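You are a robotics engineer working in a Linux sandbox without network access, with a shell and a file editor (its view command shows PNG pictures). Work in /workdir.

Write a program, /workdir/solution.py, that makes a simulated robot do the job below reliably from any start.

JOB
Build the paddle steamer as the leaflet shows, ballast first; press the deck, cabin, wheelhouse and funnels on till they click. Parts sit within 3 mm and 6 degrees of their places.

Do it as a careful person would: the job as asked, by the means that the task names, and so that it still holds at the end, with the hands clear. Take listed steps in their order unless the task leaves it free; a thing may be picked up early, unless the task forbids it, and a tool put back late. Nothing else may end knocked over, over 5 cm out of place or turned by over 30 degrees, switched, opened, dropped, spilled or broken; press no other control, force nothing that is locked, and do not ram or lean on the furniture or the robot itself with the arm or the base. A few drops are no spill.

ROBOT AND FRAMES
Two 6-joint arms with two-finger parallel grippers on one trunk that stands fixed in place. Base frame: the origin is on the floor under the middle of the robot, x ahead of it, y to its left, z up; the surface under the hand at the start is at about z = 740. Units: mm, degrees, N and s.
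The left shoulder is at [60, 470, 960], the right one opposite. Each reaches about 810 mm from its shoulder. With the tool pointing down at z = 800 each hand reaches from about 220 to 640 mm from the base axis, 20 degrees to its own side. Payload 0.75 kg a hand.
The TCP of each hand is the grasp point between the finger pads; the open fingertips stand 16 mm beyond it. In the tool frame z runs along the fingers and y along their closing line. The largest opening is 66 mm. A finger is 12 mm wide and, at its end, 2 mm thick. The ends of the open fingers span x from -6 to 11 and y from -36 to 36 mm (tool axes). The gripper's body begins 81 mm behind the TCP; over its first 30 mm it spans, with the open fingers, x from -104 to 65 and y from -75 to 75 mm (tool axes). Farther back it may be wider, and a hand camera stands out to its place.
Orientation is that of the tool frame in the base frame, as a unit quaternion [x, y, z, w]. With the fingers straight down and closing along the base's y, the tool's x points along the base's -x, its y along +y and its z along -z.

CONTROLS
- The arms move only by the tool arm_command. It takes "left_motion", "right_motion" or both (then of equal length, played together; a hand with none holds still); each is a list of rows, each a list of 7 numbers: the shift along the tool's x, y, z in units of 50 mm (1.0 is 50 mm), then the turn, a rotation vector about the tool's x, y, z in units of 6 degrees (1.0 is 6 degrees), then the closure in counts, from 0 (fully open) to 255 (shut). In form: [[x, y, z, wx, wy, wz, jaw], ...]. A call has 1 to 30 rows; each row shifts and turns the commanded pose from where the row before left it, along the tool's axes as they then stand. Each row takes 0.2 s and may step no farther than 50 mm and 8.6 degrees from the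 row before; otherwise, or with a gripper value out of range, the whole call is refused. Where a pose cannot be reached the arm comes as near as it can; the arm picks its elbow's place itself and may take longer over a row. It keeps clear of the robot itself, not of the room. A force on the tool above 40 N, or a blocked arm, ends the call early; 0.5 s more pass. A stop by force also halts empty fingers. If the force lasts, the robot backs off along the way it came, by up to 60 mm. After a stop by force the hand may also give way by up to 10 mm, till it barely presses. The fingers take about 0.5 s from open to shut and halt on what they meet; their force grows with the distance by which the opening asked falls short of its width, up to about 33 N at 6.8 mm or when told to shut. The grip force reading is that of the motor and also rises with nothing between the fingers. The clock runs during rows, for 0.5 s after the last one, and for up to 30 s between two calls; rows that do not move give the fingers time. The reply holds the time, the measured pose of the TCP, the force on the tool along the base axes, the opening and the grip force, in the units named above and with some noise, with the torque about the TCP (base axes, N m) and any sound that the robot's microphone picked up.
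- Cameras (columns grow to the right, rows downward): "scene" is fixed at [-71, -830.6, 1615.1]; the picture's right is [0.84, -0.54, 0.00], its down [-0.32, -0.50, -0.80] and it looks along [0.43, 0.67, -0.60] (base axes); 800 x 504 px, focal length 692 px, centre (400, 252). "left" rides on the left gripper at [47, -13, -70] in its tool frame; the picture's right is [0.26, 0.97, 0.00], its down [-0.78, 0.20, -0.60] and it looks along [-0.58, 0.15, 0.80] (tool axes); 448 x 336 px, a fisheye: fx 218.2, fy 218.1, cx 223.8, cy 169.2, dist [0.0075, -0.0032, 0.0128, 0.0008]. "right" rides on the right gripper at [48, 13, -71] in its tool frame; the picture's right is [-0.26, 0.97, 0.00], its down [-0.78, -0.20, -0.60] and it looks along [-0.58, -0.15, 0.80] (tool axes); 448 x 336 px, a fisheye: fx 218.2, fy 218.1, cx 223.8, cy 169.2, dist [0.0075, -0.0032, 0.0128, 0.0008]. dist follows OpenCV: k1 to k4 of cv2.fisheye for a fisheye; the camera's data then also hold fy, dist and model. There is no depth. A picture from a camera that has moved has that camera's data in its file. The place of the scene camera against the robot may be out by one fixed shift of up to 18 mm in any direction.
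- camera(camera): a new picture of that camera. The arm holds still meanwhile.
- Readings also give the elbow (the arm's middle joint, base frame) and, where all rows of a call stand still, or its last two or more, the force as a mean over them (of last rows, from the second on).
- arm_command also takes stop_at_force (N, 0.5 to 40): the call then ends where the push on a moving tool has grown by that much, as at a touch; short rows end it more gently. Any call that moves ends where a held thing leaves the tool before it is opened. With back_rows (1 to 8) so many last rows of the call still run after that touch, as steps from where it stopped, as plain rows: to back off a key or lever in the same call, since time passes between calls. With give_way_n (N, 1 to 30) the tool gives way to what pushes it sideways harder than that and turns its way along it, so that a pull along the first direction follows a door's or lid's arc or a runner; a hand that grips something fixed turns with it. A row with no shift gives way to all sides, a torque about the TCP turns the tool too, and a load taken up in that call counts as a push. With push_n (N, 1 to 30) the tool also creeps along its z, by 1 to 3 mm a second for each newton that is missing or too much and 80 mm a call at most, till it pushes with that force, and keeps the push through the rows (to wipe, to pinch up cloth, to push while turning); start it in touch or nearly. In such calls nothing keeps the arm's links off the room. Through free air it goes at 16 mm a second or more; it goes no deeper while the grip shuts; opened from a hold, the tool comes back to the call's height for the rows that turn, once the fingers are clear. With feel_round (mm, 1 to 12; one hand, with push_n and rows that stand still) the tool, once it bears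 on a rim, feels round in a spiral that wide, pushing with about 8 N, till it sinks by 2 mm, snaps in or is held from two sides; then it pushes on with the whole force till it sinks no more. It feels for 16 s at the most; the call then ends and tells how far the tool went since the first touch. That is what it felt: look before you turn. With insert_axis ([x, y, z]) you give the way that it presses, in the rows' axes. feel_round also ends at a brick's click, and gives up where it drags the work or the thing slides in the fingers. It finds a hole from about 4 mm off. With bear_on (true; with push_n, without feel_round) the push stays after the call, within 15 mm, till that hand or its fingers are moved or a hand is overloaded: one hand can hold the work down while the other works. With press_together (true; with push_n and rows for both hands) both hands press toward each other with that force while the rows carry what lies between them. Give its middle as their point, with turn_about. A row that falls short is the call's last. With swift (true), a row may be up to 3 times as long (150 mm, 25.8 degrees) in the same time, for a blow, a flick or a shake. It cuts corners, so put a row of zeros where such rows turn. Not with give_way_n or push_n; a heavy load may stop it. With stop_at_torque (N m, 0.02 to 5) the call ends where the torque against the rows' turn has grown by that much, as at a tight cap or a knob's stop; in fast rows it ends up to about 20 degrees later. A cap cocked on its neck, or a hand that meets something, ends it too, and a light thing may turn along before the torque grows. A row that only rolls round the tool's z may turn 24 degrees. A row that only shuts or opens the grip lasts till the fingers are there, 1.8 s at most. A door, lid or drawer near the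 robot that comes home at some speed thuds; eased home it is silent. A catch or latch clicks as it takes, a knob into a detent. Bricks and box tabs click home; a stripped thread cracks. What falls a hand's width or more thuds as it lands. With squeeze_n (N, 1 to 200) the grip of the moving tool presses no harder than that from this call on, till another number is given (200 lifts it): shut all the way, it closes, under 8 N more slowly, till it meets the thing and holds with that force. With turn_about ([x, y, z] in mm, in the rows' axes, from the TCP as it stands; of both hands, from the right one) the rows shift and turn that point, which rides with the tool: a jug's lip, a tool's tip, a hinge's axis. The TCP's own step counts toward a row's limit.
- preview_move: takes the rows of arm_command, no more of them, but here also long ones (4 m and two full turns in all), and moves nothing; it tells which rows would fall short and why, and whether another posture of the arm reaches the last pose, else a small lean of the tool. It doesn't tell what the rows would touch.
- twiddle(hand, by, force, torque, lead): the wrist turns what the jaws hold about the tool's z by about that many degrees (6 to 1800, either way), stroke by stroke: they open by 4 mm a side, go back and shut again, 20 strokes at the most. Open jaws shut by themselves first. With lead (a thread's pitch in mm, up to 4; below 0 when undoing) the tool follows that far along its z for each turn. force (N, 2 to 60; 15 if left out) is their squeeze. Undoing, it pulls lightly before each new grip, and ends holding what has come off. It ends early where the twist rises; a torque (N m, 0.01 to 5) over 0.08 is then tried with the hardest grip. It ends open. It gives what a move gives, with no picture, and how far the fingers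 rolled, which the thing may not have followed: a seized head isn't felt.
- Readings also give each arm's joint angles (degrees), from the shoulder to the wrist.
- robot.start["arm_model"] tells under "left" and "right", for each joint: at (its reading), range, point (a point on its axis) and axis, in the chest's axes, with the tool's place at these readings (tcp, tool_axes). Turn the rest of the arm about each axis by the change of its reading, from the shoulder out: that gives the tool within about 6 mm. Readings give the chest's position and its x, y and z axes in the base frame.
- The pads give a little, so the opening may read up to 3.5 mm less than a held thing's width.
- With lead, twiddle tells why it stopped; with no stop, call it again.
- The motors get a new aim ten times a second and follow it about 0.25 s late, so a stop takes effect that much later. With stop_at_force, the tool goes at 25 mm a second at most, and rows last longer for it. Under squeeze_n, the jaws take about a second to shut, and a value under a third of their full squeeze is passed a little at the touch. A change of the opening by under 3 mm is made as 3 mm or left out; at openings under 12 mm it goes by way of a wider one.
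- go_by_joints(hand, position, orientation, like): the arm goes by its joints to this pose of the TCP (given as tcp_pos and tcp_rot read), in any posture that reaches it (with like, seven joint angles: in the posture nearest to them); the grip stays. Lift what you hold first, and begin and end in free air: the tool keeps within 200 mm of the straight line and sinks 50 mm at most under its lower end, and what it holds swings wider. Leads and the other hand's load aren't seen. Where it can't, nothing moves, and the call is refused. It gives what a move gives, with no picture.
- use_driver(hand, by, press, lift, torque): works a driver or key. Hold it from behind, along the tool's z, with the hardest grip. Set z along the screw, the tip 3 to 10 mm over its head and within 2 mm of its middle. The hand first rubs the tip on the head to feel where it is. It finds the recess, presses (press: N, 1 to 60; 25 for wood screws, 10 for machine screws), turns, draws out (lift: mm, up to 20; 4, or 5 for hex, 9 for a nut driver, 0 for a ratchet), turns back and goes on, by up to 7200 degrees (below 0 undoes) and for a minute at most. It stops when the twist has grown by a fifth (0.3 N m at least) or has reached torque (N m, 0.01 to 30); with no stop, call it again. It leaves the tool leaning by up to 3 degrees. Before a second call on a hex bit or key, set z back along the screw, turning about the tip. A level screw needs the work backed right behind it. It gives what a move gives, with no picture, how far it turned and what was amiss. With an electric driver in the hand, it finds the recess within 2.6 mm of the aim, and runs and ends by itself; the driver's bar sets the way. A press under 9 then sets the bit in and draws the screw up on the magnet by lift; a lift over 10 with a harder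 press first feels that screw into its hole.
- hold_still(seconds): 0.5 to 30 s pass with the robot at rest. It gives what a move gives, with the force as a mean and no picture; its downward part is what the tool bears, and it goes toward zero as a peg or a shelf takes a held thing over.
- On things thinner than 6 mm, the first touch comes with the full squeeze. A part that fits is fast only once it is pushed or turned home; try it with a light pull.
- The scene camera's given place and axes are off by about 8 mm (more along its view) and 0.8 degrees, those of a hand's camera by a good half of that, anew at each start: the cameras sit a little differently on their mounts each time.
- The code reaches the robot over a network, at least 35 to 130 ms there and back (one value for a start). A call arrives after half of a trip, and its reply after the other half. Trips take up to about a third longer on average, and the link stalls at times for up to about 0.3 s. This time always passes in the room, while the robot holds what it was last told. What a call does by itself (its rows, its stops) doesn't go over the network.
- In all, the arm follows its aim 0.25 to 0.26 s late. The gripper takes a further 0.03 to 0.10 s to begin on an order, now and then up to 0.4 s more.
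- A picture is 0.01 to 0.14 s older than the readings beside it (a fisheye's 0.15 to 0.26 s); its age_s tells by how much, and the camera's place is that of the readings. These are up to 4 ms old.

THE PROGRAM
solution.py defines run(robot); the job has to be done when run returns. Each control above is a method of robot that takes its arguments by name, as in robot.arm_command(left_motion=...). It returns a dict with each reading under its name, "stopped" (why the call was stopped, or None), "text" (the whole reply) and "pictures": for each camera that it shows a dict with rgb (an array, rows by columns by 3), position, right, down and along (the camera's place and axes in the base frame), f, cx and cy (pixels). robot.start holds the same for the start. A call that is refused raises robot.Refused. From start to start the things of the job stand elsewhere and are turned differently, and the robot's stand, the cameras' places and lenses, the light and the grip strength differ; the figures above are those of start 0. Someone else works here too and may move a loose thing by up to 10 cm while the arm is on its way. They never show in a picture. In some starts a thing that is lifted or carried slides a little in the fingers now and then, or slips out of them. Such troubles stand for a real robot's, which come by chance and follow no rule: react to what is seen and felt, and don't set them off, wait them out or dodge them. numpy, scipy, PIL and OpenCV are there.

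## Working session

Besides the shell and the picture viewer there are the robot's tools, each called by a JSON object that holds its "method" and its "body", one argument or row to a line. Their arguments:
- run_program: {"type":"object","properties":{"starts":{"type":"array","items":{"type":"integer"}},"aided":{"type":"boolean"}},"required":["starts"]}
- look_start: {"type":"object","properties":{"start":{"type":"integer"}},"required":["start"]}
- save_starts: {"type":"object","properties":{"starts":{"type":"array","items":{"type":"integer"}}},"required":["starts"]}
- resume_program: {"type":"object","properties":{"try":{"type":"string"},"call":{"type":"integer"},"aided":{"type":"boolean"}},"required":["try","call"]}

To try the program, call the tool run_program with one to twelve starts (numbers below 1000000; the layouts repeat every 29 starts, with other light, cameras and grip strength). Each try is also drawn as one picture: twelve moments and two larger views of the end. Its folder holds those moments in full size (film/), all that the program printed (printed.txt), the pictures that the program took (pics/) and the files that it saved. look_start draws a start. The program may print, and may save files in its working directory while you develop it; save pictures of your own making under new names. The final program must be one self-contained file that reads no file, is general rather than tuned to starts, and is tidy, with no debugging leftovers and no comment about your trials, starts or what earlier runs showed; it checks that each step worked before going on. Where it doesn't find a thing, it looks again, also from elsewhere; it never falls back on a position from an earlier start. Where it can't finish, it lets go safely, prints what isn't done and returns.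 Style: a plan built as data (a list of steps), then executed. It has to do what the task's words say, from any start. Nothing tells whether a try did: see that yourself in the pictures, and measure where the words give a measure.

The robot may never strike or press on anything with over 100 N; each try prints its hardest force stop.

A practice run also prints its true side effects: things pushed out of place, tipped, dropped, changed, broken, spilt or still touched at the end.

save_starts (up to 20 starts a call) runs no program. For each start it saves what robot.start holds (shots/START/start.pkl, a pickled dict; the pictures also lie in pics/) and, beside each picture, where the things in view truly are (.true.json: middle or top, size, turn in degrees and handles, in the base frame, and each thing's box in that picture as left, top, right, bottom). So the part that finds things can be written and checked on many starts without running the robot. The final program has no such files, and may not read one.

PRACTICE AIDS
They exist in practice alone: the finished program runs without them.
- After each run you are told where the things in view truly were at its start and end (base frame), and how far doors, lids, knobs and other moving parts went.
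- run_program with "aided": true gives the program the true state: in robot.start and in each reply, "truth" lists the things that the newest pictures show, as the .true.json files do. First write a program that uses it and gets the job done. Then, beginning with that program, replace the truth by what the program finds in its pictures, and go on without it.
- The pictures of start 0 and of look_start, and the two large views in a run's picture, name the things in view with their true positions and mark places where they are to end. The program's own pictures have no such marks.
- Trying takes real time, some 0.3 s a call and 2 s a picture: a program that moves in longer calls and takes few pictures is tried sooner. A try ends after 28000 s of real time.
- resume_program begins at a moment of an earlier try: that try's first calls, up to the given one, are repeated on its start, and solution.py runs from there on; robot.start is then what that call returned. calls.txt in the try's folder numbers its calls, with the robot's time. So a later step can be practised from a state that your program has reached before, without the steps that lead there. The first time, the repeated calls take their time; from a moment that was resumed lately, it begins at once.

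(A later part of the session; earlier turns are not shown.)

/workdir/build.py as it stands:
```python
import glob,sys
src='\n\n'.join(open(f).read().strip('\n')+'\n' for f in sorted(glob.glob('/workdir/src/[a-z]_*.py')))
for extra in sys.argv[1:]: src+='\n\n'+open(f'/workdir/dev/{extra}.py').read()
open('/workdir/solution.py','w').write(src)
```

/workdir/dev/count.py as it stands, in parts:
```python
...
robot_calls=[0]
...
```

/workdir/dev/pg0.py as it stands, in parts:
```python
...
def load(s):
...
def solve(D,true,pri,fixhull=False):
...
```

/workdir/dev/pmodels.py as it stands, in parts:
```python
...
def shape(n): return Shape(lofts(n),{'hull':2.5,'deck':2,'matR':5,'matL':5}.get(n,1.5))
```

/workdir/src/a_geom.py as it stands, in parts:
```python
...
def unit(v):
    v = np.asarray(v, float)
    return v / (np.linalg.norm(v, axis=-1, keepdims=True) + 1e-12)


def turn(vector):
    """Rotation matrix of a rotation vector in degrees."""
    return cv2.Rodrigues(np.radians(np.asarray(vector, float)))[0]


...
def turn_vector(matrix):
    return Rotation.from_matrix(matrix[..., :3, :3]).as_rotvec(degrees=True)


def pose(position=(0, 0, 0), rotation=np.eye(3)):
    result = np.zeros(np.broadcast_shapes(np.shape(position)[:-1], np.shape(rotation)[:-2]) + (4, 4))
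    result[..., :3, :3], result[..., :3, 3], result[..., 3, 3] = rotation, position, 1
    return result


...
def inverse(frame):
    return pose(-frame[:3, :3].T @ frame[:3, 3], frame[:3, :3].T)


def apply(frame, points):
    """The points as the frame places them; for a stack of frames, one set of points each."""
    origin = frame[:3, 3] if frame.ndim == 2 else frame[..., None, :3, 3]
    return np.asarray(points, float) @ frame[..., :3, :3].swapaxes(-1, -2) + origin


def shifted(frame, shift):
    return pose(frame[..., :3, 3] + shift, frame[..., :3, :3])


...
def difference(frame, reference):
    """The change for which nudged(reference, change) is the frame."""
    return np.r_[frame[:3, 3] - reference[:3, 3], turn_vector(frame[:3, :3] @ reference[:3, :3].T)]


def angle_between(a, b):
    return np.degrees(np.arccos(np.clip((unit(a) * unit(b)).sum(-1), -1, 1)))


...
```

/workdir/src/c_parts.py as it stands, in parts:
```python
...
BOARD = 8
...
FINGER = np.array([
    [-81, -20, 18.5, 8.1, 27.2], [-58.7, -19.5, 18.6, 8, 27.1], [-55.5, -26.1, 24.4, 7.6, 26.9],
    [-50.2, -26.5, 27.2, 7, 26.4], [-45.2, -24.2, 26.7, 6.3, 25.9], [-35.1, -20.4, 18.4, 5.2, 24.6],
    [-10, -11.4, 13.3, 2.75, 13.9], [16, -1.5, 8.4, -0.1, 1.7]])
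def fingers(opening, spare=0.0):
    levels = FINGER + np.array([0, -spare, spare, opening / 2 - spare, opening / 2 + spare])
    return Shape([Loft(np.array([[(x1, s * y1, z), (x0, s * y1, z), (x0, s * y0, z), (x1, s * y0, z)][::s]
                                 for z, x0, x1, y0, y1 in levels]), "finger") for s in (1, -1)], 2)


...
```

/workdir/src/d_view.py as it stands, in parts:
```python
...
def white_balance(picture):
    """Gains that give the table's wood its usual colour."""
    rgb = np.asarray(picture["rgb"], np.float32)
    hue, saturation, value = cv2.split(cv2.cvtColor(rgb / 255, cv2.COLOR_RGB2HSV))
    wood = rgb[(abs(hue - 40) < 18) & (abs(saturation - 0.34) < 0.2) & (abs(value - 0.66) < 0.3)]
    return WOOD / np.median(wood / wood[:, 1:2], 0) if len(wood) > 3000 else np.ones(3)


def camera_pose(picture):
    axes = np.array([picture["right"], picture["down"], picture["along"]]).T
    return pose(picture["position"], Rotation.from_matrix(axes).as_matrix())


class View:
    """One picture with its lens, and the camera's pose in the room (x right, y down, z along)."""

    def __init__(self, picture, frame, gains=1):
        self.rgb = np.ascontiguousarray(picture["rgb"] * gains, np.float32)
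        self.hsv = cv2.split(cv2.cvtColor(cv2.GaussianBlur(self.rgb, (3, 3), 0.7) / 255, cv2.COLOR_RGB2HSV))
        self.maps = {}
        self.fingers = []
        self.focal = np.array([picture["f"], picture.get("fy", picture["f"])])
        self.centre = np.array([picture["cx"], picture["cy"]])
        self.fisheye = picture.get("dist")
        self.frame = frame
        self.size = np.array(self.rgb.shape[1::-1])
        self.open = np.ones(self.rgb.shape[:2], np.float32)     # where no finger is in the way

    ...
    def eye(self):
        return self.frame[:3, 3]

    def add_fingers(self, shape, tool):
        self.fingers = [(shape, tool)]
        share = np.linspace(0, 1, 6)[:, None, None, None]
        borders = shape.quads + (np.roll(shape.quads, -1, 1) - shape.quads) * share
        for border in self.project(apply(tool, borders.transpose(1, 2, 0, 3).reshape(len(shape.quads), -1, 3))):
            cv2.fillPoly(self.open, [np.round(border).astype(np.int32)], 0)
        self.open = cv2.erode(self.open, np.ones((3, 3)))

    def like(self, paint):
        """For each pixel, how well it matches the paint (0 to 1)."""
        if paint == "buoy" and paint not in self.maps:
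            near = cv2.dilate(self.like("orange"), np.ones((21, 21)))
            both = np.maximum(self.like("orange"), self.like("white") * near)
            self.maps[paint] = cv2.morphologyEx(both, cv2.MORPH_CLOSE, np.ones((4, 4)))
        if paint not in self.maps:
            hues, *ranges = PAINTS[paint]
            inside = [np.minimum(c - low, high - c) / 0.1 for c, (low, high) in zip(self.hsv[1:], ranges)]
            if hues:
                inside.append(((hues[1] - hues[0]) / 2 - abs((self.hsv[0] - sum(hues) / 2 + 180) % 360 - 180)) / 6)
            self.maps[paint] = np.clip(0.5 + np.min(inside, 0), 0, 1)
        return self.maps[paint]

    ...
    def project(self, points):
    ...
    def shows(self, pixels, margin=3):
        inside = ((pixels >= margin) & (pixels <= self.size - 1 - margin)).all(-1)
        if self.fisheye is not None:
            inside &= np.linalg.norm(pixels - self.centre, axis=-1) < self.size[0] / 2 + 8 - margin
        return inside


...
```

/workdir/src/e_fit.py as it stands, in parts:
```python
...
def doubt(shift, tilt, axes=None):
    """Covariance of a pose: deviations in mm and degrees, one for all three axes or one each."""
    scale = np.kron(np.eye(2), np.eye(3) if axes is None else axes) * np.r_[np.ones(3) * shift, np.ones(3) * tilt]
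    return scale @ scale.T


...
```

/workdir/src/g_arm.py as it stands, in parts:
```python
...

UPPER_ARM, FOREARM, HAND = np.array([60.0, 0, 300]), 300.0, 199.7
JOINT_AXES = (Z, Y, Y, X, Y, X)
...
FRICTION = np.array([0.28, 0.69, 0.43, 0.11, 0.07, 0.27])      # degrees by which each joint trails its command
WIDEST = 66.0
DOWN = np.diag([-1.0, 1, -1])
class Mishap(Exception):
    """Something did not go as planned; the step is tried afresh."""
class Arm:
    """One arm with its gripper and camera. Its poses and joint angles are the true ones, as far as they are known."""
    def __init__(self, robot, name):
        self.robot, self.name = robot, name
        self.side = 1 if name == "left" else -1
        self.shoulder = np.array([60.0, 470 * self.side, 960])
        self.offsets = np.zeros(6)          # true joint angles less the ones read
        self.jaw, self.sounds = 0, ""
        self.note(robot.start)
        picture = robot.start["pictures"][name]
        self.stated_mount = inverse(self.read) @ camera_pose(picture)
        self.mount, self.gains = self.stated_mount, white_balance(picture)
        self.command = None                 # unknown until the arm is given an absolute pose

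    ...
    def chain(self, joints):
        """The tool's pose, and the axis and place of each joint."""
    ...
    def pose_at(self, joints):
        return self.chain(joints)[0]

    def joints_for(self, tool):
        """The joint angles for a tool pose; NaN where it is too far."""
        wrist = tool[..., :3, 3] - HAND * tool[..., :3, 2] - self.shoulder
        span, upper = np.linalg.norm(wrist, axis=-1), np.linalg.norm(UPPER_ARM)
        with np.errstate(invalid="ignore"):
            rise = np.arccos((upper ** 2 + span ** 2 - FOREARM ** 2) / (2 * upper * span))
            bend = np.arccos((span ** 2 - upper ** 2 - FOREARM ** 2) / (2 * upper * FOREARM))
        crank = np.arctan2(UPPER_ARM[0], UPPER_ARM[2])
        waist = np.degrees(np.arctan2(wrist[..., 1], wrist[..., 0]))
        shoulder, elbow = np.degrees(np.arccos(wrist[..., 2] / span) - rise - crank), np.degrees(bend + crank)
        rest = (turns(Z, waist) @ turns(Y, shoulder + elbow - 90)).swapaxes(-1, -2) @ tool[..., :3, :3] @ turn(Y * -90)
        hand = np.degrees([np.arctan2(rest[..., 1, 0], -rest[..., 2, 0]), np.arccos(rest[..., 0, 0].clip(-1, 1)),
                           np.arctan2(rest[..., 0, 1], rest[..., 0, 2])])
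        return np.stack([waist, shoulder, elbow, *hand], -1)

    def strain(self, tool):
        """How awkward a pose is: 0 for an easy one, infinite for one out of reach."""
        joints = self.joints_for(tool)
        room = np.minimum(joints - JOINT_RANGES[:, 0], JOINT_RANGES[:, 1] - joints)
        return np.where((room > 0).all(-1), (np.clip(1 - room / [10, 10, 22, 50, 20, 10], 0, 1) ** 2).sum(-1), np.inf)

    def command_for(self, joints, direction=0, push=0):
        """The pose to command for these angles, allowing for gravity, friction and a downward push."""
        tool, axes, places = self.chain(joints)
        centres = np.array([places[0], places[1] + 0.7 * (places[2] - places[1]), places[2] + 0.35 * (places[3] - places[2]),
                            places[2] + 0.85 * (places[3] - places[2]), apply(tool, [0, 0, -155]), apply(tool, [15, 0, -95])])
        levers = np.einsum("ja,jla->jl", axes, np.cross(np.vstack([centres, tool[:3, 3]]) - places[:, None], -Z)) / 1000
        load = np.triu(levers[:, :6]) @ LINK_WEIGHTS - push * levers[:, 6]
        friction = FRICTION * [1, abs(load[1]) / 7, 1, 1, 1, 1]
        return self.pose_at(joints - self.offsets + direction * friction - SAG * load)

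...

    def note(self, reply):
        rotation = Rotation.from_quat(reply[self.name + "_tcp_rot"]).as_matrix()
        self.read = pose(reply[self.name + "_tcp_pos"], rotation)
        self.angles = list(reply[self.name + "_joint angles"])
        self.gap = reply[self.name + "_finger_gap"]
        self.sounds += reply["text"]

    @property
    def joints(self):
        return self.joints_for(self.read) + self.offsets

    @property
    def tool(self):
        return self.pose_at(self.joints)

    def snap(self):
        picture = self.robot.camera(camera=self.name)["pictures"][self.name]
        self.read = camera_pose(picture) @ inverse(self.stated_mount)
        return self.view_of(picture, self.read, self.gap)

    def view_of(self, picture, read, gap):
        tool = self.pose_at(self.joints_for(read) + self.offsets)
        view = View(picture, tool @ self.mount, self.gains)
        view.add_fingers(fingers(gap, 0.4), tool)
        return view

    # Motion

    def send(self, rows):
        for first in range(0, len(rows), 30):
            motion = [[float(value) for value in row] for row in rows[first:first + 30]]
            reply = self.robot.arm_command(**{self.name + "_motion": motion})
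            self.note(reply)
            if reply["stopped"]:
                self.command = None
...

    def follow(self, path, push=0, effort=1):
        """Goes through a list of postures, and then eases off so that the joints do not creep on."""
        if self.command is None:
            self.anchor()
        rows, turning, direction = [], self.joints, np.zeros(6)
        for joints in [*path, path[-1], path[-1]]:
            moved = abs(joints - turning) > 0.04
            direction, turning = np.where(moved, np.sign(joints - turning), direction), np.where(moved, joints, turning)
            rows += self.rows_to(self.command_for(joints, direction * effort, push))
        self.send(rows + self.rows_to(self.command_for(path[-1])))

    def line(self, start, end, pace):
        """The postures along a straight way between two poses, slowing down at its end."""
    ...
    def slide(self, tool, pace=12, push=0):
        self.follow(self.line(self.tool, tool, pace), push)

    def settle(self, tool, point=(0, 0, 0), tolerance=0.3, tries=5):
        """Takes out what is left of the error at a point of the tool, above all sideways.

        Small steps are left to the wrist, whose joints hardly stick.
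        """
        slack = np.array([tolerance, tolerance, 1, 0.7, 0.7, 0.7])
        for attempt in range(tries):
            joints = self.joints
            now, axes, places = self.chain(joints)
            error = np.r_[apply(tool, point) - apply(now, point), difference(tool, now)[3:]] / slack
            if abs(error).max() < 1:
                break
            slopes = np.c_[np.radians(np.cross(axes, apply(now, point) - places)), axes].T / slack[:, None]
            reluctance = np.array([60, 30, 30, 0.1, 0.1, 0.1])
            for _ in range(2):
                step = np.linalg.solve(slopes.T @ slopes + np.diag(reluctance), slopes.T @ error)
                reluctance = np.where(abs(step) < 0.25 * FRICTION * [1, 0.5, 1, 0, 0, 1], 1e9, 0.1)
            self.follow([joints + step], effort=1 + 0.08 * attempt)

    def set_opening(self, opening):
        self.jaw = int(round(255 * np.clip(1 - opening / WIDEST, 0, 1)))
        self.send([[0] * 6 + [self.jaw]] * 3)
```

```bash
cd /workdir/dev; python - <<'E'
from core import *
import ex
for s in (3,12):
  L=pickle.load(open(f'../runs/006_start{s}/log.pkl','rb')); S=pickle.load(open(f'../shots/{s}/start.pkl','rb'))
  class R: start=S
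  for h in ('left','right'):
    a=Arm(R,h); D=[];J=[];P=[]
    for l in L:
        if l['cam']==h and 'pic' in l:
            a.note(l['read']); D.append(difference(inverse(a.read)@camera_pose(l['pic']),a.stated_mount))
            q=np.delete(a.angles,2)*[-a.side,1,1,-a.side,1,-a.side]; J.append(a.joints-q); P.append(difference(a.pose_at(q),a.read))
    D=np.array(D); print(s,h,a.stated_mount[:3,3],D.mean(0),D.std(0)); print('   J',np.mean(J,0),np.std(J,0),'P',np.mean(P,0),np.std(P,0))
  print(D[:8])
print(L[5]['read']['text']); print({k:v for k,v in L[5]['pic'].items() if k!='rgb'})
E
```

```text
3 left [ 47.06 -12.64 -71.91] [ 0.83 -0.21  0.29 -0.05 -0.05  0.08] [0.77 0.79 0.3  0.06 0.05 0.05]
   J [ 0.   -0.1   0.13  0.02 -0.04 -0.08] [0.04 0.05 0.09 0.1  0.09 0.12] P [ 0.28 -0.23 -0.24  0.01  0.01 -0.06] [0.23 0.25 0.32 0.06 0.06 0.08]
3 right [ 47.91  12.7  -71.57] [ 0.23  0.   -0.16  0.06 -0.01 -0.02] [0.48 0.39 0.28 0.05 0.05 0.04]
   J [-0.01 -0.1   0.14 -0.02 -0.05  0.06] [0.04 0.06 0.11 0.07 0.09 0.07] P [ 0.16  0.26 -0.2  -0.    0.01  0.04] [0.28 0.31 0.35 0.05 0.05 0.07]
[[-0.11  0.54 -0.2   0.02 -0.06  0.01]
 [ 0.    0.1  -0.41 -0.01 -0.   -0.01]
 [-0.04  0.19 -0.45  0.02  0.06  0.01]
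 [-0.06  0.29 -0.55  0.06  0.07 -0.01]
 [ 0.08 -0.15 -0.42  0.02 -0.02 -0.09]
 [-0.01  0.04 -0.52  0.08 -0.02 -0.  ]
 [ 0.06  0.09 -0.3   0.02 -0.02 -0.05]
 [ 0.94  0.75  0.39  0.18 -0.04 -0.06]]
12 left [ 47.26 -12.25 -71.7 ] [ 0.65 -0.6   0.   -0.03 -0.01  0.01] [0.6  0.78 0.29 0.06 0.06 0.05]
   J [ 0.   -0.09  0.13  0.02 -0.05 -0.05] [0.03 0.06 0.1  0.09 0.11 0.09] P [ 0.18 -0.26 -0.15 -0.01  0.01 -0.04] [0.32 0.24 0.38 0.07 0.06 0.06]
12 right [ 47.95  12.84 -71.7 ] [ 0.28 -0.15 -0.08  0.02  0.01 -0.  ] [0.39 0.32 0.2  0.05 0.08 0.04]
   J [ 0.01 -0.08  0.11 -0.01 -0.03  0.07] [0.04 0.06 0.09 0.08 0.1  0.1 ] P [ 0.3   0.18 -0.18 -0.    0.01  0.05] [0.27 0.25 0.3  0.07 0.08 0.07]
[[-0.04  0.2  -0.1   0.01  0.06 -0.01]
 [-0.34  0.1  -0.2   0.03  0.07 -0.02]
 [-0.24 -0.1  -0.2   0.01  0.04 -0.02]
 [-0.34 -0.1  -0.3  -0.01  0.01 -0.02]
 [-0.19  0.14 -0.06  0.07  0.09 -0.02]
 [-0.03 -0.11 -0.13  0.11  0.1  -0.05]
 [-0.08 -0.21 -0.22  0.02  0.12 -0.05]
 [ 0.51  0.07 -0.08  0.14 -0.04 -0.04]]
time: 12.5
left_tcp_pos: [296.5, 253.7, 824.8]
left_tcp_rot: [0.0, 1.0, 0.008, -0.009]
left_force: [-0.8, 1.5, -0.3]
left_mean force: [-1.25, 1.91, 0.35]
left_torque: [-0.02, -0.01, -0.01]
left_finger_gap: 49.9
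left_finger_force: 0.1
left_joint angles: [42.4, 11.6, 0.0, 124.9, 0.1, 44.9, 42.3]
left_elbow: [148.2, 390.0, 1241.9]
right_tcp_pos: [298.6, -439.0, 947.4]
right_tcp_rot: [0.0, 1.0, 0.0, -0.004]
right_force: [-0.1, 0.6, -0.5]
right_mean force: [0.31, 0.4, 0.17]
right_torque: [0.01, -0.02, -0.08]
right_finger_gap: 66.0
right_finger_force: 0.0
right_joint angles: [7.3, -17.6, 0.0, 130.6, 0.1, 67.6, 7.2]
right_elbow: [26.0, -474.0, 1263.9]
left joints allow a turn about the tool's z of: [210.0, -130.0]
chest position: [0.2, -0.1, 960.0]
chest axes: [[1.0, 0.0, 0.0], [0.0, 1.0, 0.0], [0.0, 0.0, 1.0]]
{'position': array([250.5, 240.2, 897. ]), 'right': array([-0.26,  0.97,  0.02]), 'down': array([0.79, 0.2 , 0.59]), 'along': array([ 0.56,  0.17, -0.81]), 'f': 218.2, 'cx': 223.8, 'cy': 169.2, 'fy': 218.1, 'dist': array([ 0.01, -0.  ,  0.01,  0.  ]), 'model': 'fisheye', 'age_s': 0.242}
```

```bash
cd /workdir/dev; python - <<'E'
from core import *
import ex
for s in (3,12,18,7):
  L=pickle.load(open(f'../runs/006_start{s}/log.pkl','rb')); S=pickle.load(open(f'../shots/{s}/start.pkl','rb'))
  class R: start=S
  for h in ('left','right'):
    a=Arm(R,h); D=[];A=[];dirs=[]
    for l in L:
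        if l['cam']==h and 'pic' in l and l['tag']=='cal':
            a.note(l['read']); D.append(camera_pose(l['pic'])[:3,3]-a.read[:3,3]); A.append(np.c_[a.read[:3,:3],np.eye(3)]); dirs.append(l['dir'])
    D=np.array(D);A=np.vstack(A); x=np.linalg.lstsq(A,D.ravel(),rcond=None)[0]; r=(D.ravel()-A@x).reshape(-1,3); print(s,h,x,r.std(0))
    if s==3 and h=='left': print(np.c_[r,np.array(dirs)][:14])
E
```

```text
3 left [ 48.05 -12.77 -70.8    0.94  -0.02   0.99] [0.15 0.16 0.11]
[[ 0.04 -0.07 -0.13  1.2  -2.2  -2.2   3.   -2.    2.  ]
 [ 0.2  -0.04  0.26 -1.2   2.2   2.2  -3.    2.   -2.  ]
 [ 0.17 -0.   -0.08  1.2   2.2   2.2   3.    2.    2.  ]
 [ 0.04  0.24 -0.12 -1.2  -2.2  -2.2   3.    2.    2.  ]
 [-0.17  0.06  0.09  1.2   2.2   2.2  -3.   -2.   -2.  ]
 [-0.01 -0.04 -0.08 -1.2   2.2   2.2  -3.    2.    2.  ]
 [-0.03  0.07  0.06  1.2  -2.2  -2.2   3.    2.    2.  ]
 [-0.12 -0.15  0.04 -1.2   2.2   2.2  -3.   -2.   -2.  ]
 [ 0.18  0.06  0.05 -1.2   2.2  -2.2  -3.    2.    2.  ]
 [ 0.13 -0.2  -0.03 -1.2   2.2   2.2  -3.   -2.   -2.  ]
 [-0.08  0.37 -0.11  1.2  -2.2  -2.2   3.    2.    2.  ]
 [-0.26  0.15 -0.04  1.2   2.2  -2.2   3.   -2.   -2.  ]
 [ 0.07  0.23 -0.19 -1.2   2.2   2.2  -3.   -2.   -2.  ]
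 [-0.08 -0.33 -0.03  1.2  -2.2  -2.2   3.    2.    2.  ]]
3 right [ 48.02  12.67 -70.76   0.22   0.16   1.1 ] [0.13 0.16 0.19]
12 left [ 48.07 -12.72 -70.9    0.8    0.5    0.88] [0.16 0.16 0.17]
12 right [ 48.08  12.64 -70.86   0.08   0.21   1.  ] [0.15 0.17 0.21]
18 left [ 48.08 -12.73 -70.94   0.18   1.     0.95] [0.14 0.15 0.14]
18 right [ 48.14  12.71 -71.13  -0.11   0.36   0.81] [0.12 0.17 0.16]
7 left [ 48.01 -12.73 -70.95   0.83  -0.27   0.81] [0.14 0.19 0.18]
7 right [ 47.77  12.71 -70.46   0.28   0.06   1.  ] [0.12 0.15 0.14]
```

```bash
cd /workdir/dev; python - <<'E'
from core import *
from scipy.optimize import least_squares
import core
D=[]
for s in (3,12,18,7):
  L=pickle.load(open(f'../runs/006_start{s}/log.pkl','rb')); S=pickle.load(open(f'../shots/{s}/start.pkl','rb'))
  class R: start=S
  for h in ('left','right'):
    a=Arm(R,h)
    for l in L:
        if l['cam']==h and l['tag']!='jaw':
            a.note(l['read']); q=np.delete(a.angles,2)*[-a.side,1,1,-a.side,1,-a.side]; T,ax,pl=a.chain(q)
            u=unit(pl[2]-pl[1]); n=np.cross(ax[1],u)
            D.append((np.c_[np.diag([1,a.side,1]),u,n,ax[3],T[:3,2]],a.read[:3,3]-T[:3,3]))
A=np.vstack([d[0] for d in D]); b=np.concatenate([d[1] for d in D]); x=np.linalg.lstsq(A,b,rcond=None)[0]; print(x,(b-A@x).std(),b.std())
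for k in ([5],[5,6],[3,5,6],[2,5]): x=np.linalg.lstsq(A[:,k],b,rcond=None)[0]; print(k,x,(b-A[:,k]@x).std())
E
cd ..; python - <<'E'
p='src/g_arm.py'; s=open(p).read()
a=s.index("    def note("); b=s.index("    # Motion")
s=s[:a]+'''    def note(self, reply):
        """Takes in a reply. The angles are read coarsely, so the tool's read pose refines them."""
        self.angles, self.gap = list(reply[self.name + "_joint angles"]), reply[self.name + "_finger_gap"]
        self.sounds += reply["text"]
        coarse = np.delete(self.angles, 2) * [-self.side, 1, 1, -self.side, 1, -self.side]
        read = pose(reply[self.name + "_tcp_pos"], Rotation.from_quat(reply[self.name + "_tcp_rot"]).as_matrix())
        slopes, error = self.slopes(coarse, (0, 0, 0)), difference(read, self.pose_at(coarse))
        self.read = coarse + slopes.T @ np.linalg.solve(slopes @ slopes.T + 3 * np.eye(6), error)

    @property
    def joints(self):
        return self.read + self.offsets

    @property
    def tool(self):
        return self.pose_at(self.joints)

    def snap(self):
        return self.view_of(self.robot.camera(camera=self.name)["pictures"][self.name])

    def view_of(self, picture):
        view = View(picture, self.tool @ self.mount, self.gains)
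        view.add_fingers(fingers(self.gap, 0.4), self.tool)
        return view

'''+s[b:]
s=s.replace('''    def joints_for(self, tool):''','''    def slopes(self, joints, point):
        """How a point of the tool shifts and the tool turns for a degree of each joint."""
        tool, axes, places = self.chain(joints)
        return np.c_[np.radians(np.cross(axes, apply(tool, point) - places)), axes].T

    def joints_for(self, tool):''')
s=s.replace('''        self.stated_mount = inverse(self.read) @ camera_pose(picture)
        self.mount, self.gains = self.stated_mount, white_balance(picture)
''','''        self.mount, self.gains = inverse(self.tool) @ camera_pose(picture), white_balance(picture)
''')
s=s.replace('''            joints = self.joints
            now, axes, places = self.chain(joints)
''','''            joints, now = self.joints, self.tool
''').replace("slopes = np.c_[np.radians(np.cross(axes, apply(now, point) - places)), axes].T / slack[:, None]","slopes = self.slopes(joints, point) / slack[:, None]")
s=s.replace("self.follow([joints + step], effort=1 + 0.08 * attempt)","self.follow([joints + step / 2, joints + step], effort=0.9 + 0.08 * attempt)")
s=s.replace("[*path, path[-1], path[-1]]:","[*path, path[-1]]:").replace("moved = abs(joints - turning) > 0.04","moved = abs(joints - turning) > 0.025")
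open(p,'w').write(s)
E
```

```text
[ 0.03 -0.   -0.15 -0.07 -0.46 -0.01 -0.07] 0.28737000000213964 0.3722018838846641
[5] [-0.35] 0.30914662135098114
[5, 6] [-0.3  -0.13] 0.30405465636236934
[3, 5, 6] [-0.08 -0.23 -0.19] 0.3030517189351085
[2, 5] [ 0.12 -0.32] 0.3045024479045745
```

```bash
cd /workdir; sed -i 's/300.0, 199.7/299.7, 199.6/' src/g_arm.py; cat > dev/t_servo.py <<'E'
def run(robot):
    rng=np.random.default_rng(int(robot.start['left_tcp_pos'][0])); out=[]
    for name in ('left','right'):
        a=Arm(robot,name); s=a.side
        goj=lambda T:a.follow(list(np.linspace(a.joints,a.joints_for(T),int(abs(a.joints-a.joints_for(T)).max()/5)+3)[1:]))
        for k in range(3):
            while 1:
                T=pose([rng.uniform(250,300),-s*rng.uniform(-80,50),rng.uniform(800,860)],turn(Z*90)@DOWN)
                if np.isfinite(a.strain(T)): break
            goj(shifted(T,Z*25)); 
            for j in range(4):
                a.slide(T); e0=difference(a.tool,T); n=robot_calls[0]; a.settle(T); e1=difference(a.tool,T)
                out.append(np.r_[s,j,e0,e1,robot_calls[0]-n])
                if j==0:
                    p=a.tool; a.note(robot.hold_still(seconds=3)); print('creep',difference(a.tool,p)[:3])
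                T=shifted(T,np.r_[rng.normal(size=2)*[2,.7,0,0,0][j],-[6,3,6,0][j]])
        goj(pose([300,440*s,950],DOWN))
    out=np.array(out); pickle.dump(out,open('out.pkl','wb'))
    for j in range(4): print(j,np.sqrt((out[out[:,1]==j][:,2:]**2).mean(0)))
E
python build.py count t_servo
```

```text
(no output)
```

{"method": "run_program", "body": {
  "starts": [3,12],
  "aided": true
}}

```text
start 3: the program ran to its end; ended at 237 s after 148 calls; force stops 0; side effects: none; picture: runs/011_start3/film.png
truly, at the start (base frame, mm): toy steamer hull middle [490.0, 67.0, 760.0], turned -148.0 degrees; ballast block middle [460.0, 494.0, 750.0], turned -99.0 degrees; ballast block middle [521.0, 324.0, 758.0], turned 86.0 degrees; paddle wheel middle [543.0, 446.0, 774.0], turned -90.0 degrees; funnel top middle [561.0, -211.0, 755.0], turned 116.0 degrees; toy lifebuoy middle [500.0, -195.0, 760.0], turned -90.0 degrees; toy barrel middle [427.0, -366.0, 762.0], turned 57.0 degrees; funnel top middle [624.0, -203.0, 755.0], turned 151.0 degrees; toy lifebuoy middle [500.0, -275.0, 760.0], turned -90.0 degrees; toy barrel middle [355.0, -392.0, 750.0], turned -83.0 degrees; toy mast middle [610.0, -360.0, 796.0], turned -90.0 degrees; toy pennant middle [363.0, -273.0, 744.0], turned 82.0 degrees; steamer deck middle [749.0, 373.0, 761.0], turned -90.0 degrees; steamer cabin middle [643.0, 430.0, 770.0], turned -90.0 degrees; wheelhouse middle [612.0, 288.0, 763.0], turned 25.0 degrees; steamer funnel middle [663.0, -234.0, 758.0], turned -112.0 degrees
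truly, at the end (base frame, mm): toy steamer hull middle [490.0, 67.0, 760.0], turned -148.0 degrees; ballast block middle [460.0, 494.0, 750.0], turned -99.0 degrees; ballast block middle [521.0, 324.0, 758.0], turned 86.0 degrees; paddle wheel middle [543.0, 446.0, 774.0], turned -90.0 degrees; toy barrel middle [427.0, -366.0, 762.0], turned 57.0 degrees; funnel top middle [624.0, -203.0, 755.0], turned 151.0 degrees; toy lifebuoy middle [500.0, -275.0, 760.0], turned -90.0 degrees; toy barrel middle [355.0, -392.0, 750.0], turned -83.0 degrees; toy mast middle [610.0, -360.0, 796.0], turned -90.0 degrees; toy pennant middle [363.0, -273.0, 744.0], turned 82.0 degrees; steamer deck middle [749.0, 373.0, 761.0], turned -90.0 degrees; steamer cabin middle [643.0, 430.0, 770.0], turned -90.0 degrees; wheelhouse middle [612.0, 288.0, 763.0], turned 25.0 degrees; steamer funnel middle [663.0, -234.0, 758.0], turned -112.0 degrees; steamer funnel middle [660.0, -275.0, 771.0], turned -90.0 degrees; small toy parts board middle [540.0, -280.0, 751.0], turned -90.0 degrees
creep [ 0.18 -0.28  0.2 ]
creep [-0.1   0.29  0.08]
creep [0.09 0.02 0.21]
creep [-0.09  0.01  0.18]
creep [-0.01 -0.02  0.03]
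creep [-0.09  0.18  0.14]
0 [0.83 0.85 0.82 0.16 0.09 0.1  0.32 0.36 1.17 0.31 0.28 0.09 4.85]
1 [0.56 1.15 1.24 0.22 0.1  0.14 0.33 0.43 0.88 0.55 0.13 0.04 5.  ]
2 [0.51 0.62 1.05 0.14 0.14 0.1  0.18 0.47 0.75 0.29 0.12 0.09 3.76]
3 [0.44 0.66 1.07 0.12 0.09 0.04 0.33 0.49 0.74 0.19 0.09 0.05 4.85]

start 12: the program ran to its end; ended at 235 s after 143 calls; force stops 0; side effects: none; picture: runs/011_start12/film.png
truly, at the start (base frame, mm): toy steamer hull middle [456.0, -116.0, 760.0], turned -28.0 degrees; ballast block middle [494.0, 423.0, 750.0], turned 156.0 degrees; ballast block middle [510.0, 170.0, 758.0], turned -90.0 degrees; paddle wheel middle [515.0, 336.0, 774.0], turned -90.0 degrees; funnel top middle [635.0, -341.0, 755.0], turned 97.0 degrees; toy lifebuoy middle [500.0, -295.0, 760.0], turned -90.0 degrees; toy barrel middle [455.0, -318.0, 762.0], turned 24.0 degrees; funnel top middle [617.0, -297.0, 755.0], turned -108.0 degrees; toy lifebuoy middle [500.0, -375.0, 760.0], turned -90.0 degrees; toy barrel middle [392.0, -401.0, 762.0], turned -38.0 degrees; toy mast middle [610.0, -460.0, 796.0], turned -90.0 degrees; toy pennant middle [366.0, -481.0, 744.0], turned -104.0 degrees; steamer deck middle [720.0, 263.0, 761.0], turned -90.0 degrees; steamer cabin middle [615.0, 320.0, 770.0], turned -90.0 degrees; wheelhouse middle [615.0, 190.0, 763.0], turned -90.0 degrees; steamer funnel middle [660.0, -295.0, 771.0], turned -90.0 degrees
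truly, at the end (base frame, mm): toy steamer hull middle [456.0, -116.0, 760.0], turned -28.0 degrees; ballast block middle [494.0, 423.0, 750.0], turned 156.0 degrees; ballast block middle [510.0, 170.0, 758.0], turned -90.0 degrees; paddle wheel middle [515.0, 336.0, 774.0], turned -90.0 degrees; funnel top middle [635.0, -341.0, 755.0], turned 97.0 degrees; toy lifebuoy middle [500.0, -295.0, 760.0], turned -90.0 degrees; toy barrel middle [455.0, -318.0, 762.0], turned 24.0 degrees; funnel top middle [617.0, -297.0, 755.0], turned -108.0 degrees; toy lifebuoy middle [500.0, -375.0, 760.0], turned -90.0 degrees; toy barrel middle [392.0, -401.0, 762.0], turned -38.0 degrees; toy mast middle [610.0, -460.0, 796.0], turned -90.0 degrees; toy pennant middle [366.0, -481.0, 744.0], turned -104.0 degrees; steamer deck middle [720.0, 263.0, 761.0], turned -90.0 degrees; steamer cabin middle [615.0, 320.0, 770.0], turned -90.0 degrees; wheelhouse middle [615.0, 190.0, 763.0], turned -90.0 degrees; steamer funnel middle [660.0, -295.0, 771.0], turned -90.0 degrees
creep [-0.   -0.09  0.5 ]
creep [ 0.1  -0.09  0.29]
creep [-0.01 -0.08  0.23]
creep [ 0.28 -0.01  0.32]
creep [-0.1  -0.01  0.22]
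creep [0.1  0.31 0.3 ]
0 [0.77 0.92 0.63 0.1  0.11 0.05 0.56 0.28 0.83 0.15 0.05 0.05 4.56]
1 [0.39 0.67 1.1  0.12 0.08 0.09 0.32 0.9  1.19 0.36 0.12 0.09 4.56]
2 [0.33 1.04 1.29 0.23 0.07 0.18 0.42 0.64 1.05 0.35 0.19 0.12 4.56]
3 [0.86 1.06 1.27 0.21 0.1  0.09 0.24 0.48 0.99 0.25 0.3  0.14 4.64]
```

```bash
cd /workdir
python - <<'E'
p='src/g_arm.py'; s=open(p).read()
a=s.index("    def snap("); b=s.index("    # Motion")
s=s[:a]+'''    def snap(self):
        view = View(self.robot.camera(camera=self.name)["pictures"][self.name], self.gains)
        view.taken = (self.read, self.gap)
        return self.placed(view)

    def placed(self, view):
        """Gives one of this arm's pictures the camera pose that the present calibration implies."""
        read, gap = view.taken
        tool = self.pose_at(read + self.offsets)
        view.place(tool @ self.mount, fingers(gap, 0.4), tool)
        return view

'''+s[b:]
a=s.index("    def settle("); b=s.index("    def set_opening(")
s=s[:a]+'''    def settle(self, tool, point=(0, 0, 0), tolerance=0.45, tries=3):
        """Takes out what is left of the error at a point of the tool, above all sideways.

        Small steps are left to the wrist, whose joints stick least.
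        """
        slack, missed = np.array([tolerance, tolerance, 2, 1, 1, 1]), np.zeros(6)
        for _ in range(tries):
            joints, now = self.joints, self.tool
            error = np.r_[apply(tool, point) - apply(now, point), difference(tool, now)[3:]] / slack
            if abs(error).max() < 1:
                break
            slopes, reluctance = self.slopes(joints, point) / slack[:, None], np.array([30, 15, 15, 0.1, 0.1, 0.1])
            for _ in range(2):
                step = np.linalg.solve(slopes.T @ slopes + np.diag(reluctance), slopes.T @ error)
                reluctance = np.where(abs(step) < FRICTION * [0.3, 0.2, 0.3, 0, 0, 0.5], 1e9, 0.1)
            extra = np.where(missed * step > 0, 0.6 * missed, 0)
            self.follow([joints + (step + extra) / 2, joints + step + extra])
            missed = np.clip(joints + step + extra - self.joints, -0.3, 0.3)

'''+s[b:]
s=s.replace("def follow(self, path, push=0, effort=1):","def follow(self, path, push=0):").replace("direction * effort","direction")
s=s.replace('''    def set_opening(self, opening):
        self.jaw = int(round(255 * np.clip(1 - opening / WIDEST, 0, 1)))
        self.send([[0] * 6 + [self.jaw]] * 3)
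''','''    def set_opening(self, opening, at_once=True):
        self.jaw = int(round(255 * np.clip(1 - opening / WIDEST, 0, 1)))
        if at_once:
            self.send([[0] * 6 + [self.jaw]] * 2)
''')
open(p,'w').write(s)

p='src/d_view.py'; s=open(p).read()
s=s.replace("def __init__(self, picture, frame, gains=1):","def __init__(self, picture, gains=1):")
s=s.replace("        self.frame = frame\n","        self.frame = np.eye(4)\n")
a=s.index("    def add_fingers("); b=s.index("    def like(")
s=s[:a]+'''    def place(self, frame, shape, tool):
        """Sets the camera's pose, and the shape and pose of the fingers before it."""
        self.frame, self.fingers = frame, [(shape, tool)]
        share = np.linspace(0, 1, 6)[:, None, None, None]
        borders = shape.quads + (np.roll(shape.quads, -1, 1) - shape.quads) * share
        self.open = self.shows(np.moveaxis(np.indices(self.size).T, 0, 0), 1).astype(np.float32)
        self.open[-36:] = 0
        for border in self.project(apply(tool, borders.transpose(1, 2, 0, 3).reshape(len(shape.quads), -1, 3))):
            cv2.fillPoly(self.open, [np.round(border).astype(np.int32)], 0)
        self.open = cv2.erode(self.open, np.ones((3, 3)))

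'''.replace("np.moveaxis(np.indices(self.size).T, 0, 0)","np.indices(self.size).T")+s[b:]
open(p,'w').write(s)
E
cat > src/h_room.py <<'E'
# ---------------------------------------------------------------- what is where

TABLE = 740.0
TABLE_FROM, TABLE_TO = np.array([170, -680]), np.array([870, 680])
WOBBLE = doubt(0.8, 0.25)       # of a calibrated camera's pose
BODY = np.array([[-104, 65], [-75, 75], [-230, -81]])
CAMERA_BOX = np.array([[20, 72], [-40, 40], [-81, -62]])


@dataclass(eq=False)
class Thing:
    kind: Kind
    frame: np.ndarray
    covariance: np.ndarray = field(default_factory=lambda: doubt(2, 2))
    score: float = 0            # how well the pictures bear it out
    distance: float = np.inf    # from which it was seen best

    @property
    def solid(self):
        return self.kind.shape, self.frame

    @property
    def middle(self):
        return self.kind.middle(self.frame)

    @property
    def skin(self):
        return apply(self.frame, self.kind.skin)


def gripper_corners(tools, opening):
    tips = itertools.product((-3, 10), (-opening / 2 - 2, opening / 2 + 2), (16,))
    return apply(tools, [*tips, *itertools.product(*BODY), *itertools.product(*CAMERA_BOX)])


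def clearance(tools, openings, points, enough=30):
    """For each tool pose, how near the gripper comes to the points, on its way in along its fingers too."""
    result = np.full(len(tools), float(enough))
    for number, (tool, half) in enumerate(zip(tools, np.broadcast_to(openings, len(tools)) / 2)):
        x, y, z = tool[:3, :3].T @ (points - tool[:3, 3]).T
        near = (z < 16 + enough) & (abs(y) < 75 + enough) & (abs(x + 16) < 88 + enough) & (z > BODY[2, 0] - enough)
        if near.any():
            x, y, z = x[near], abs(y[near]), z[near]
            back, front, outer = (np.interp(z, FINGER[:, 0], FINGER[:, column]) for column in (1, 2, 4))
            gaps = [np.max([back - x, x - front, half - y, y - half - outer, z - 16], 0)]
            gaps += [np.max([box[0, 0] - x, x - box[0, 1], y - box[1, 1], z - box[2, 1]], 0) for box in (BODY, CAMERA_BOX)]
            result[number] = min(enough, np.min(gaps))
    return result


class Room:
    def __init__(self):
        self.boards, self.leaflet = [], []
        self.loose = []         # parts that lie about
        self.boat = []          # the hull, and the parts fitted so far
        self.held = []

    @property
    def things(self):
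        return [*self.leaflet, *self.loose, *self.boat, *self.held]

    def obstacles(self, but=None):
        return np.vstack([np.zeros((1, 3))] + [thing.skin for thing in self.leaflet + self.loose + self.boat if thing is not but])

    def ground(self, points, margin=0):
        """The height of the table, or of a board, under the points."""
        height = np.full(np.shape(points)[:-1], TABLE)
        for board in self.boards:
            beyond = abs(apply(inverse(board.frame), points)[..., :2]) - board.kind.shape.corners[0, :2]
            height = np.where(beyond.max(-1) < margin, TABLE + BOARD, height)
        return height

    def headroom(self, points):
        return (points[..., 2] - self.ground(points, 4)).min(-1)
E
cat > src/k_ways.py <<'E'
# ---------------------------------------------------------------- ways through the room

SIGHT = unit([-0.26, 0.08, 0.96])      # from a camera, in its tool's axes, to where the fingers hide least
LOOKING = np.array([turn(Z * yaw) @ DOWN @ turn(Y * pitch) @ turn(X * roll)
                    for yaw in range(0, 360, 20) for pitch in (-20, 0, 18, 36) for roll in (-24, 0, 24)])


def raised(arm, tool, height):
    """The pose brought up to a height, and drawn in as far as the arm needs for that."""
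    tool = shifted(tool, Z * max(0, height - tool[2, 3]))
    inward = unit((arm.shoulder - tool[:3, 3]) * [1, 1, 0])
    tools = shifted(tool, inward * np.array([0, *range(6, 200, 6), *range(-6, -100, -6)])[:, None])
    easy = np.isfinite(arm.strain(tools))
    return tools[easy.argmax()] if easy.any() else None


def travel(room, arm, goal, floor=TABLE + 70, margin=18):
    """Goes up, across and down to a pose, no higher than the things on the way ask for."""
    start, points, best = arm.tool, room.obstacles(), (-np.inf, None)
    tree = cKDTree(points)
    loads = [apply(inverse(start), thing.skin[::3]) for thing in room.held]
    opening = arm.gap if room.held else max(arm.gap, WIDEST * (1 - arm.jaw / 255))
    for lift in (0, 15, 30, 45, 60, 80, 105, 135, 170):
        corners = [raised(arm, tool, min(start[2, 3], goal[2, 3]) + lift) for tool in (start, goal)]
        if any(corner is None for corner in corners):
            break
        first, last = (arm.joints_for(corner) for corner in corners)
        count = int((abs(last - first) / [3.5, 4, 6, 7, 7, 7]).max()) + 2
        across = np.linspace(first, last, count)
        tools = arm.pose_at(np.linspace(first, last, 2 * count))
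        spare = [clearance(tools, opening, points).min(), gripper_corners(tools, opening)[..., 2].min() - floor + margin]
        for load in loads:
            swept = apply(tools, load)
            spare += [tree.query(swept, distance_upper_bound=30)[0].min(), room.headroom(swept).min()]
        best = max(best, (min(spare), (corners, across)), key=lambda entry: entry[0])
        if best[0] >= margin:
            break
    if best[0] < 5:
        raise Mishap(f"no free way for the {arm.name} arm")
    (up, over), across = best[1]
    path = [*(arm.line(start, up, 25) if not np.allclose(start, up) else []), *across]
    path += arm.line(over, goal, 20) if not np.allclose(over, goal) else [across[-1]]
    arm.follow(path)


def viewpoint(room, arm, target, distance, earlier=(), floor=TABLE + 70):
    """The best pose from which the arm's camera sees a point, unlike the earlier ones: its cost and the pose."""
    reaches = distance * np.array([1, 1.2, 1.45, 1.75])
    sights = arm.mount[:3, 3] + SIGHT * [1, arm.side, 1] * reaches[:, None]
    tools = pose(target - sights[:, None, None, :].repeat(len(LOOKING), 1)[:, :, 0, None] [:, :, 0] * 0 - np.einsum("rij,dj->dri", LOOKING, sights), LOOKING)
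    costs = arm.strain(tools) + 3 * (reaches[:, None] / distance - 1)
    tools, costs = tools[np.isfinite(costs)], costs[np.isfinite(costs)]
    eyes, corners = apply(tools, arm.mount[None, :3, 3])[:, 0], gripper_corners(tools, WIDEST)
    slant = angle_between(eyes - target, Z)
    costs += (angle_between(tools[:, :3, 2], -Z) / 40) ** 2 + ((slant - 20) / 18) ** 2
    costs += abs(arm.joints_for(tools) - arm.joints).max(1) / 130
    for tool in earlier:
        unlike = np.linalg.norm(turn_vector(tools[:, :3, :3] @ tool[:3, :3].T), axis=1)
        costs += 4 * np.exp(-(unlike / 60) ** 2 - (np.linalg.norm(tools[:, :3, 3] - tool[:3, 3], axis=1) / 200) ** 2)
    allowed = corners[..., 2].min(1) > floor
    if not room.leaflet:
        allowed &= corners[..., 0].max(1) < TABLE_TO[0] - 190
    points = room.obstacles()
    for number in np.flatnonzero(allowed)[np.argsort(costs[allowed])]:
        if clearance(tools[number, None], WIDEST, points)[0] > 22:
            return costs[number], tools[number]
    return np.inf, None


def park(room, arm):
    travel(room, arm, pose([300, 450 * arm.side, TABLE + 210], turn(Z * 60 * -arm.side) @ DOWN))
E
python - <<'E'
p='/workdir/src/k_ways.py'; s=open(p).read()
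s=s.replace('''pose(target - sights[:, None, None, :].repeat(len(LOOKING), 1)[:, :, 0, None] [:, :, 0] * 0 - np.einsum("rij,dj->dri", LOOKING, sights), LOOKING)''','''pose(target - np.einsum("rij,dj->dri", LOOKING, sights), LOOKING)''')
open(p,'w').write(s)
E
cat > dev/t_survey.py <<'E'
def run(robot):
    room=Room(); arms=[Arm(robot,n) for n in ('left','right')]; log=[]
    T=robot.start['truth']; T=T if isinstance(T,list) else T['things']
    hull=[t for t in T if 'hull' in t['name']]; hc=np.array(hull[0]['centre']) if hull else np.array([500,0,760.])
    def snap(a,tag):
        r=robot.camera(camera=a.name); log.append(dict(arm=a.name,tag=tag,pic=r['pictures'][a.name],read=a.read,gap=a.gap,truth=r.get('truth')))
    park(room,arms[1])
    for a in arms:
        s=a.side; earlier=[]
        for t,d in [(hc,170)]*4+[(np.array([x,y*s,TABLE]),235) for x,y in ((560,230),(720,260),(700,450),(520,450),(310,450),(330,200))]:
            c,tool=viewpoint(room,a,t,d,earlier,TABLE+(125 if d>200 else 90)); earlier.append(tool)
            travel(room,a,tool,TABLE+(120 if d>200 else 85)); snap(a,'hull' if d<200 else 'survey')
        park(room,a)
    pickle.dump(log,open('log.pkl','wb'))
E
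cat > dev/fake.py <<'E'
from core import *
class Fake:
    """perfect robot for dry runs"""
    def __init__(s,start=0):
        s.start=pickle.load(open(f'/workdir/shots/{start}/start.pkl','rb')); s.start['truth']=pickle.load(open('/workdir/allt.pkl','rb'))[start]
        s.r=dict(s.start); s.t=0; s.n=0
        s.a={h:Arm(s,h) for h in ('left','right')}; s.T={h:s.a[h].tool for h in s.a}
    def reply(s,h):
        a=s.a[h]; T=s.T[h]; q=a.joints_for(T)*[-a.side,1,1,-a.side,1,-a.side]; s.n+=1
        s.r={**s.r,h+'_tcp_pos':T[:3,3].tolist(),h+'_tcp_rot':Rotation.from_matrix(T[:3,:3]).as_quat().tolist(),h+'_joint angles':list(np.insert(q,2,0)),'stopped':None,'text':''}
        return s.r
    def go_by_joints(s,hand,position,orientation,like): s.T[hand]=pose(position,Rotation.from_quat(orientation).as_matrix()); return s.reply(hand)
    def arm_command(s,**k):
        (key,rows),=k.items(); h=key.split('_')[0]; s.t+=.2*len(rows)+.6
        for r in rows:
            r=np.array(r); assert np.linalg.norm(r[:3])<=1 and np.linalg.norm(r[3:6])*6<=8.6
            s.T[h]=s.T[h]@pose(r[:3]*50,turn(r[3:6]*6))
        return s.reply(h)
    def camera(s,camera):
        T=s.T[camera]; print(camera,round(s.t),T[:3,3],s.a[camera].joints_for(T).round(),'tilt',angle_between(T[:3,2],-Z).round()); return s.start
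E
cd dev; export OMP_NUM_THREADS=1; python - <<'E'
from fake import *
exec(open('t_survey.py').read().replace("pickle.dump","0 and pickle.dump"))
t=time.time(); f=Fake(0); run(f); print(f.t,f.n,time.time()-t)
E
```

```text
left 8 [521.29  42.75 895.99] [-39.  46.  54. -14.  58. -53.] tilt 26.0
left 13 [528.04  26.24 868.96] [ -42.   55.   40.   -6.   66. -160.] tilt 20.0
left 20 [490.73  13.77 893.57] [-52.  47.  51.  18.  62.  42.] tilt 26.0
left 24 [473.31   1.25 884.76] [-58.  47.  59.  36.  57. 106.] tilt 37.0
left 27 [570.24 241.68 912.7 ] [-24.  44.  49.   0.  84. 116.] tilt 2.0
left 31 [629.57 268.93 938.15] [-24.  38.  60.  15.  61.  51.] tilt 26.0
left 39 [626.48 436.91 943.47] [ -2.  27.  77.  -4.  50. -80.] tilt 26.0
left 42 [509.94 444.31 906.73] [-3. 22. 90. -0. 67. -3.] tilt 2.0
left 46 [305.5  462.54 899.7 ] [ -2. -13. 136.   0.  55.  78.] tilt 1.0
left 50 [317.66 196.92 903.56] [-47.   9. 109.  -0.  60. -27.] tilt 1.0
right 59 [496.83 -35.23 886.79] [  47.   38.   72.   -9.   39. -112.] tilt 32.0
right 65 [522.34 -37.56 895.22] [39. 47. 52. 14. 59. 54.] tilt 26.0
right 70 [535.79 -63.88 882.94] [ 33.  44.  65.  35.  49. 114.] tilt 37.0
right 76 [516.08 -34.14 895.02] [ 42.  48.  50.   7.  62. -21.] tilt 22.0
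right 79 [ 559.28 -242.66  910.41] [ 24.  42.  55.  -0.  81. -76.] tilt 2.0
right 83 [ 626.55 -268.77  933.97] [  24.   30.   79.  -23.   38. -142.] tilt 38.0
right 88 [ 618.86 -490.96  933.77] [  -4.   27.   81.    8.   48. -108.] tilt 26.0
right 93 [ 510.58 -443.38  905.21] [ 3. 22. 90.  0. 67.  3.] tilt 2.0
right 97 [ 317.33 -435.44  898.48] [  8. -10. 134.   0.  55.  88.] tilt 1.0
right 101 [ 319.31 -190.9   902.24] [ 47.  10. 108.   0.  60.  47.] tilt 1.0
104.99999999999999 27 0.4552116394042969
```

```bash
cd /workdir; python build.py t_survey; sed -i 's/^def run(robot):/import pickle\ndef run(robot):/' solution.py
```

```text
(no output)
```

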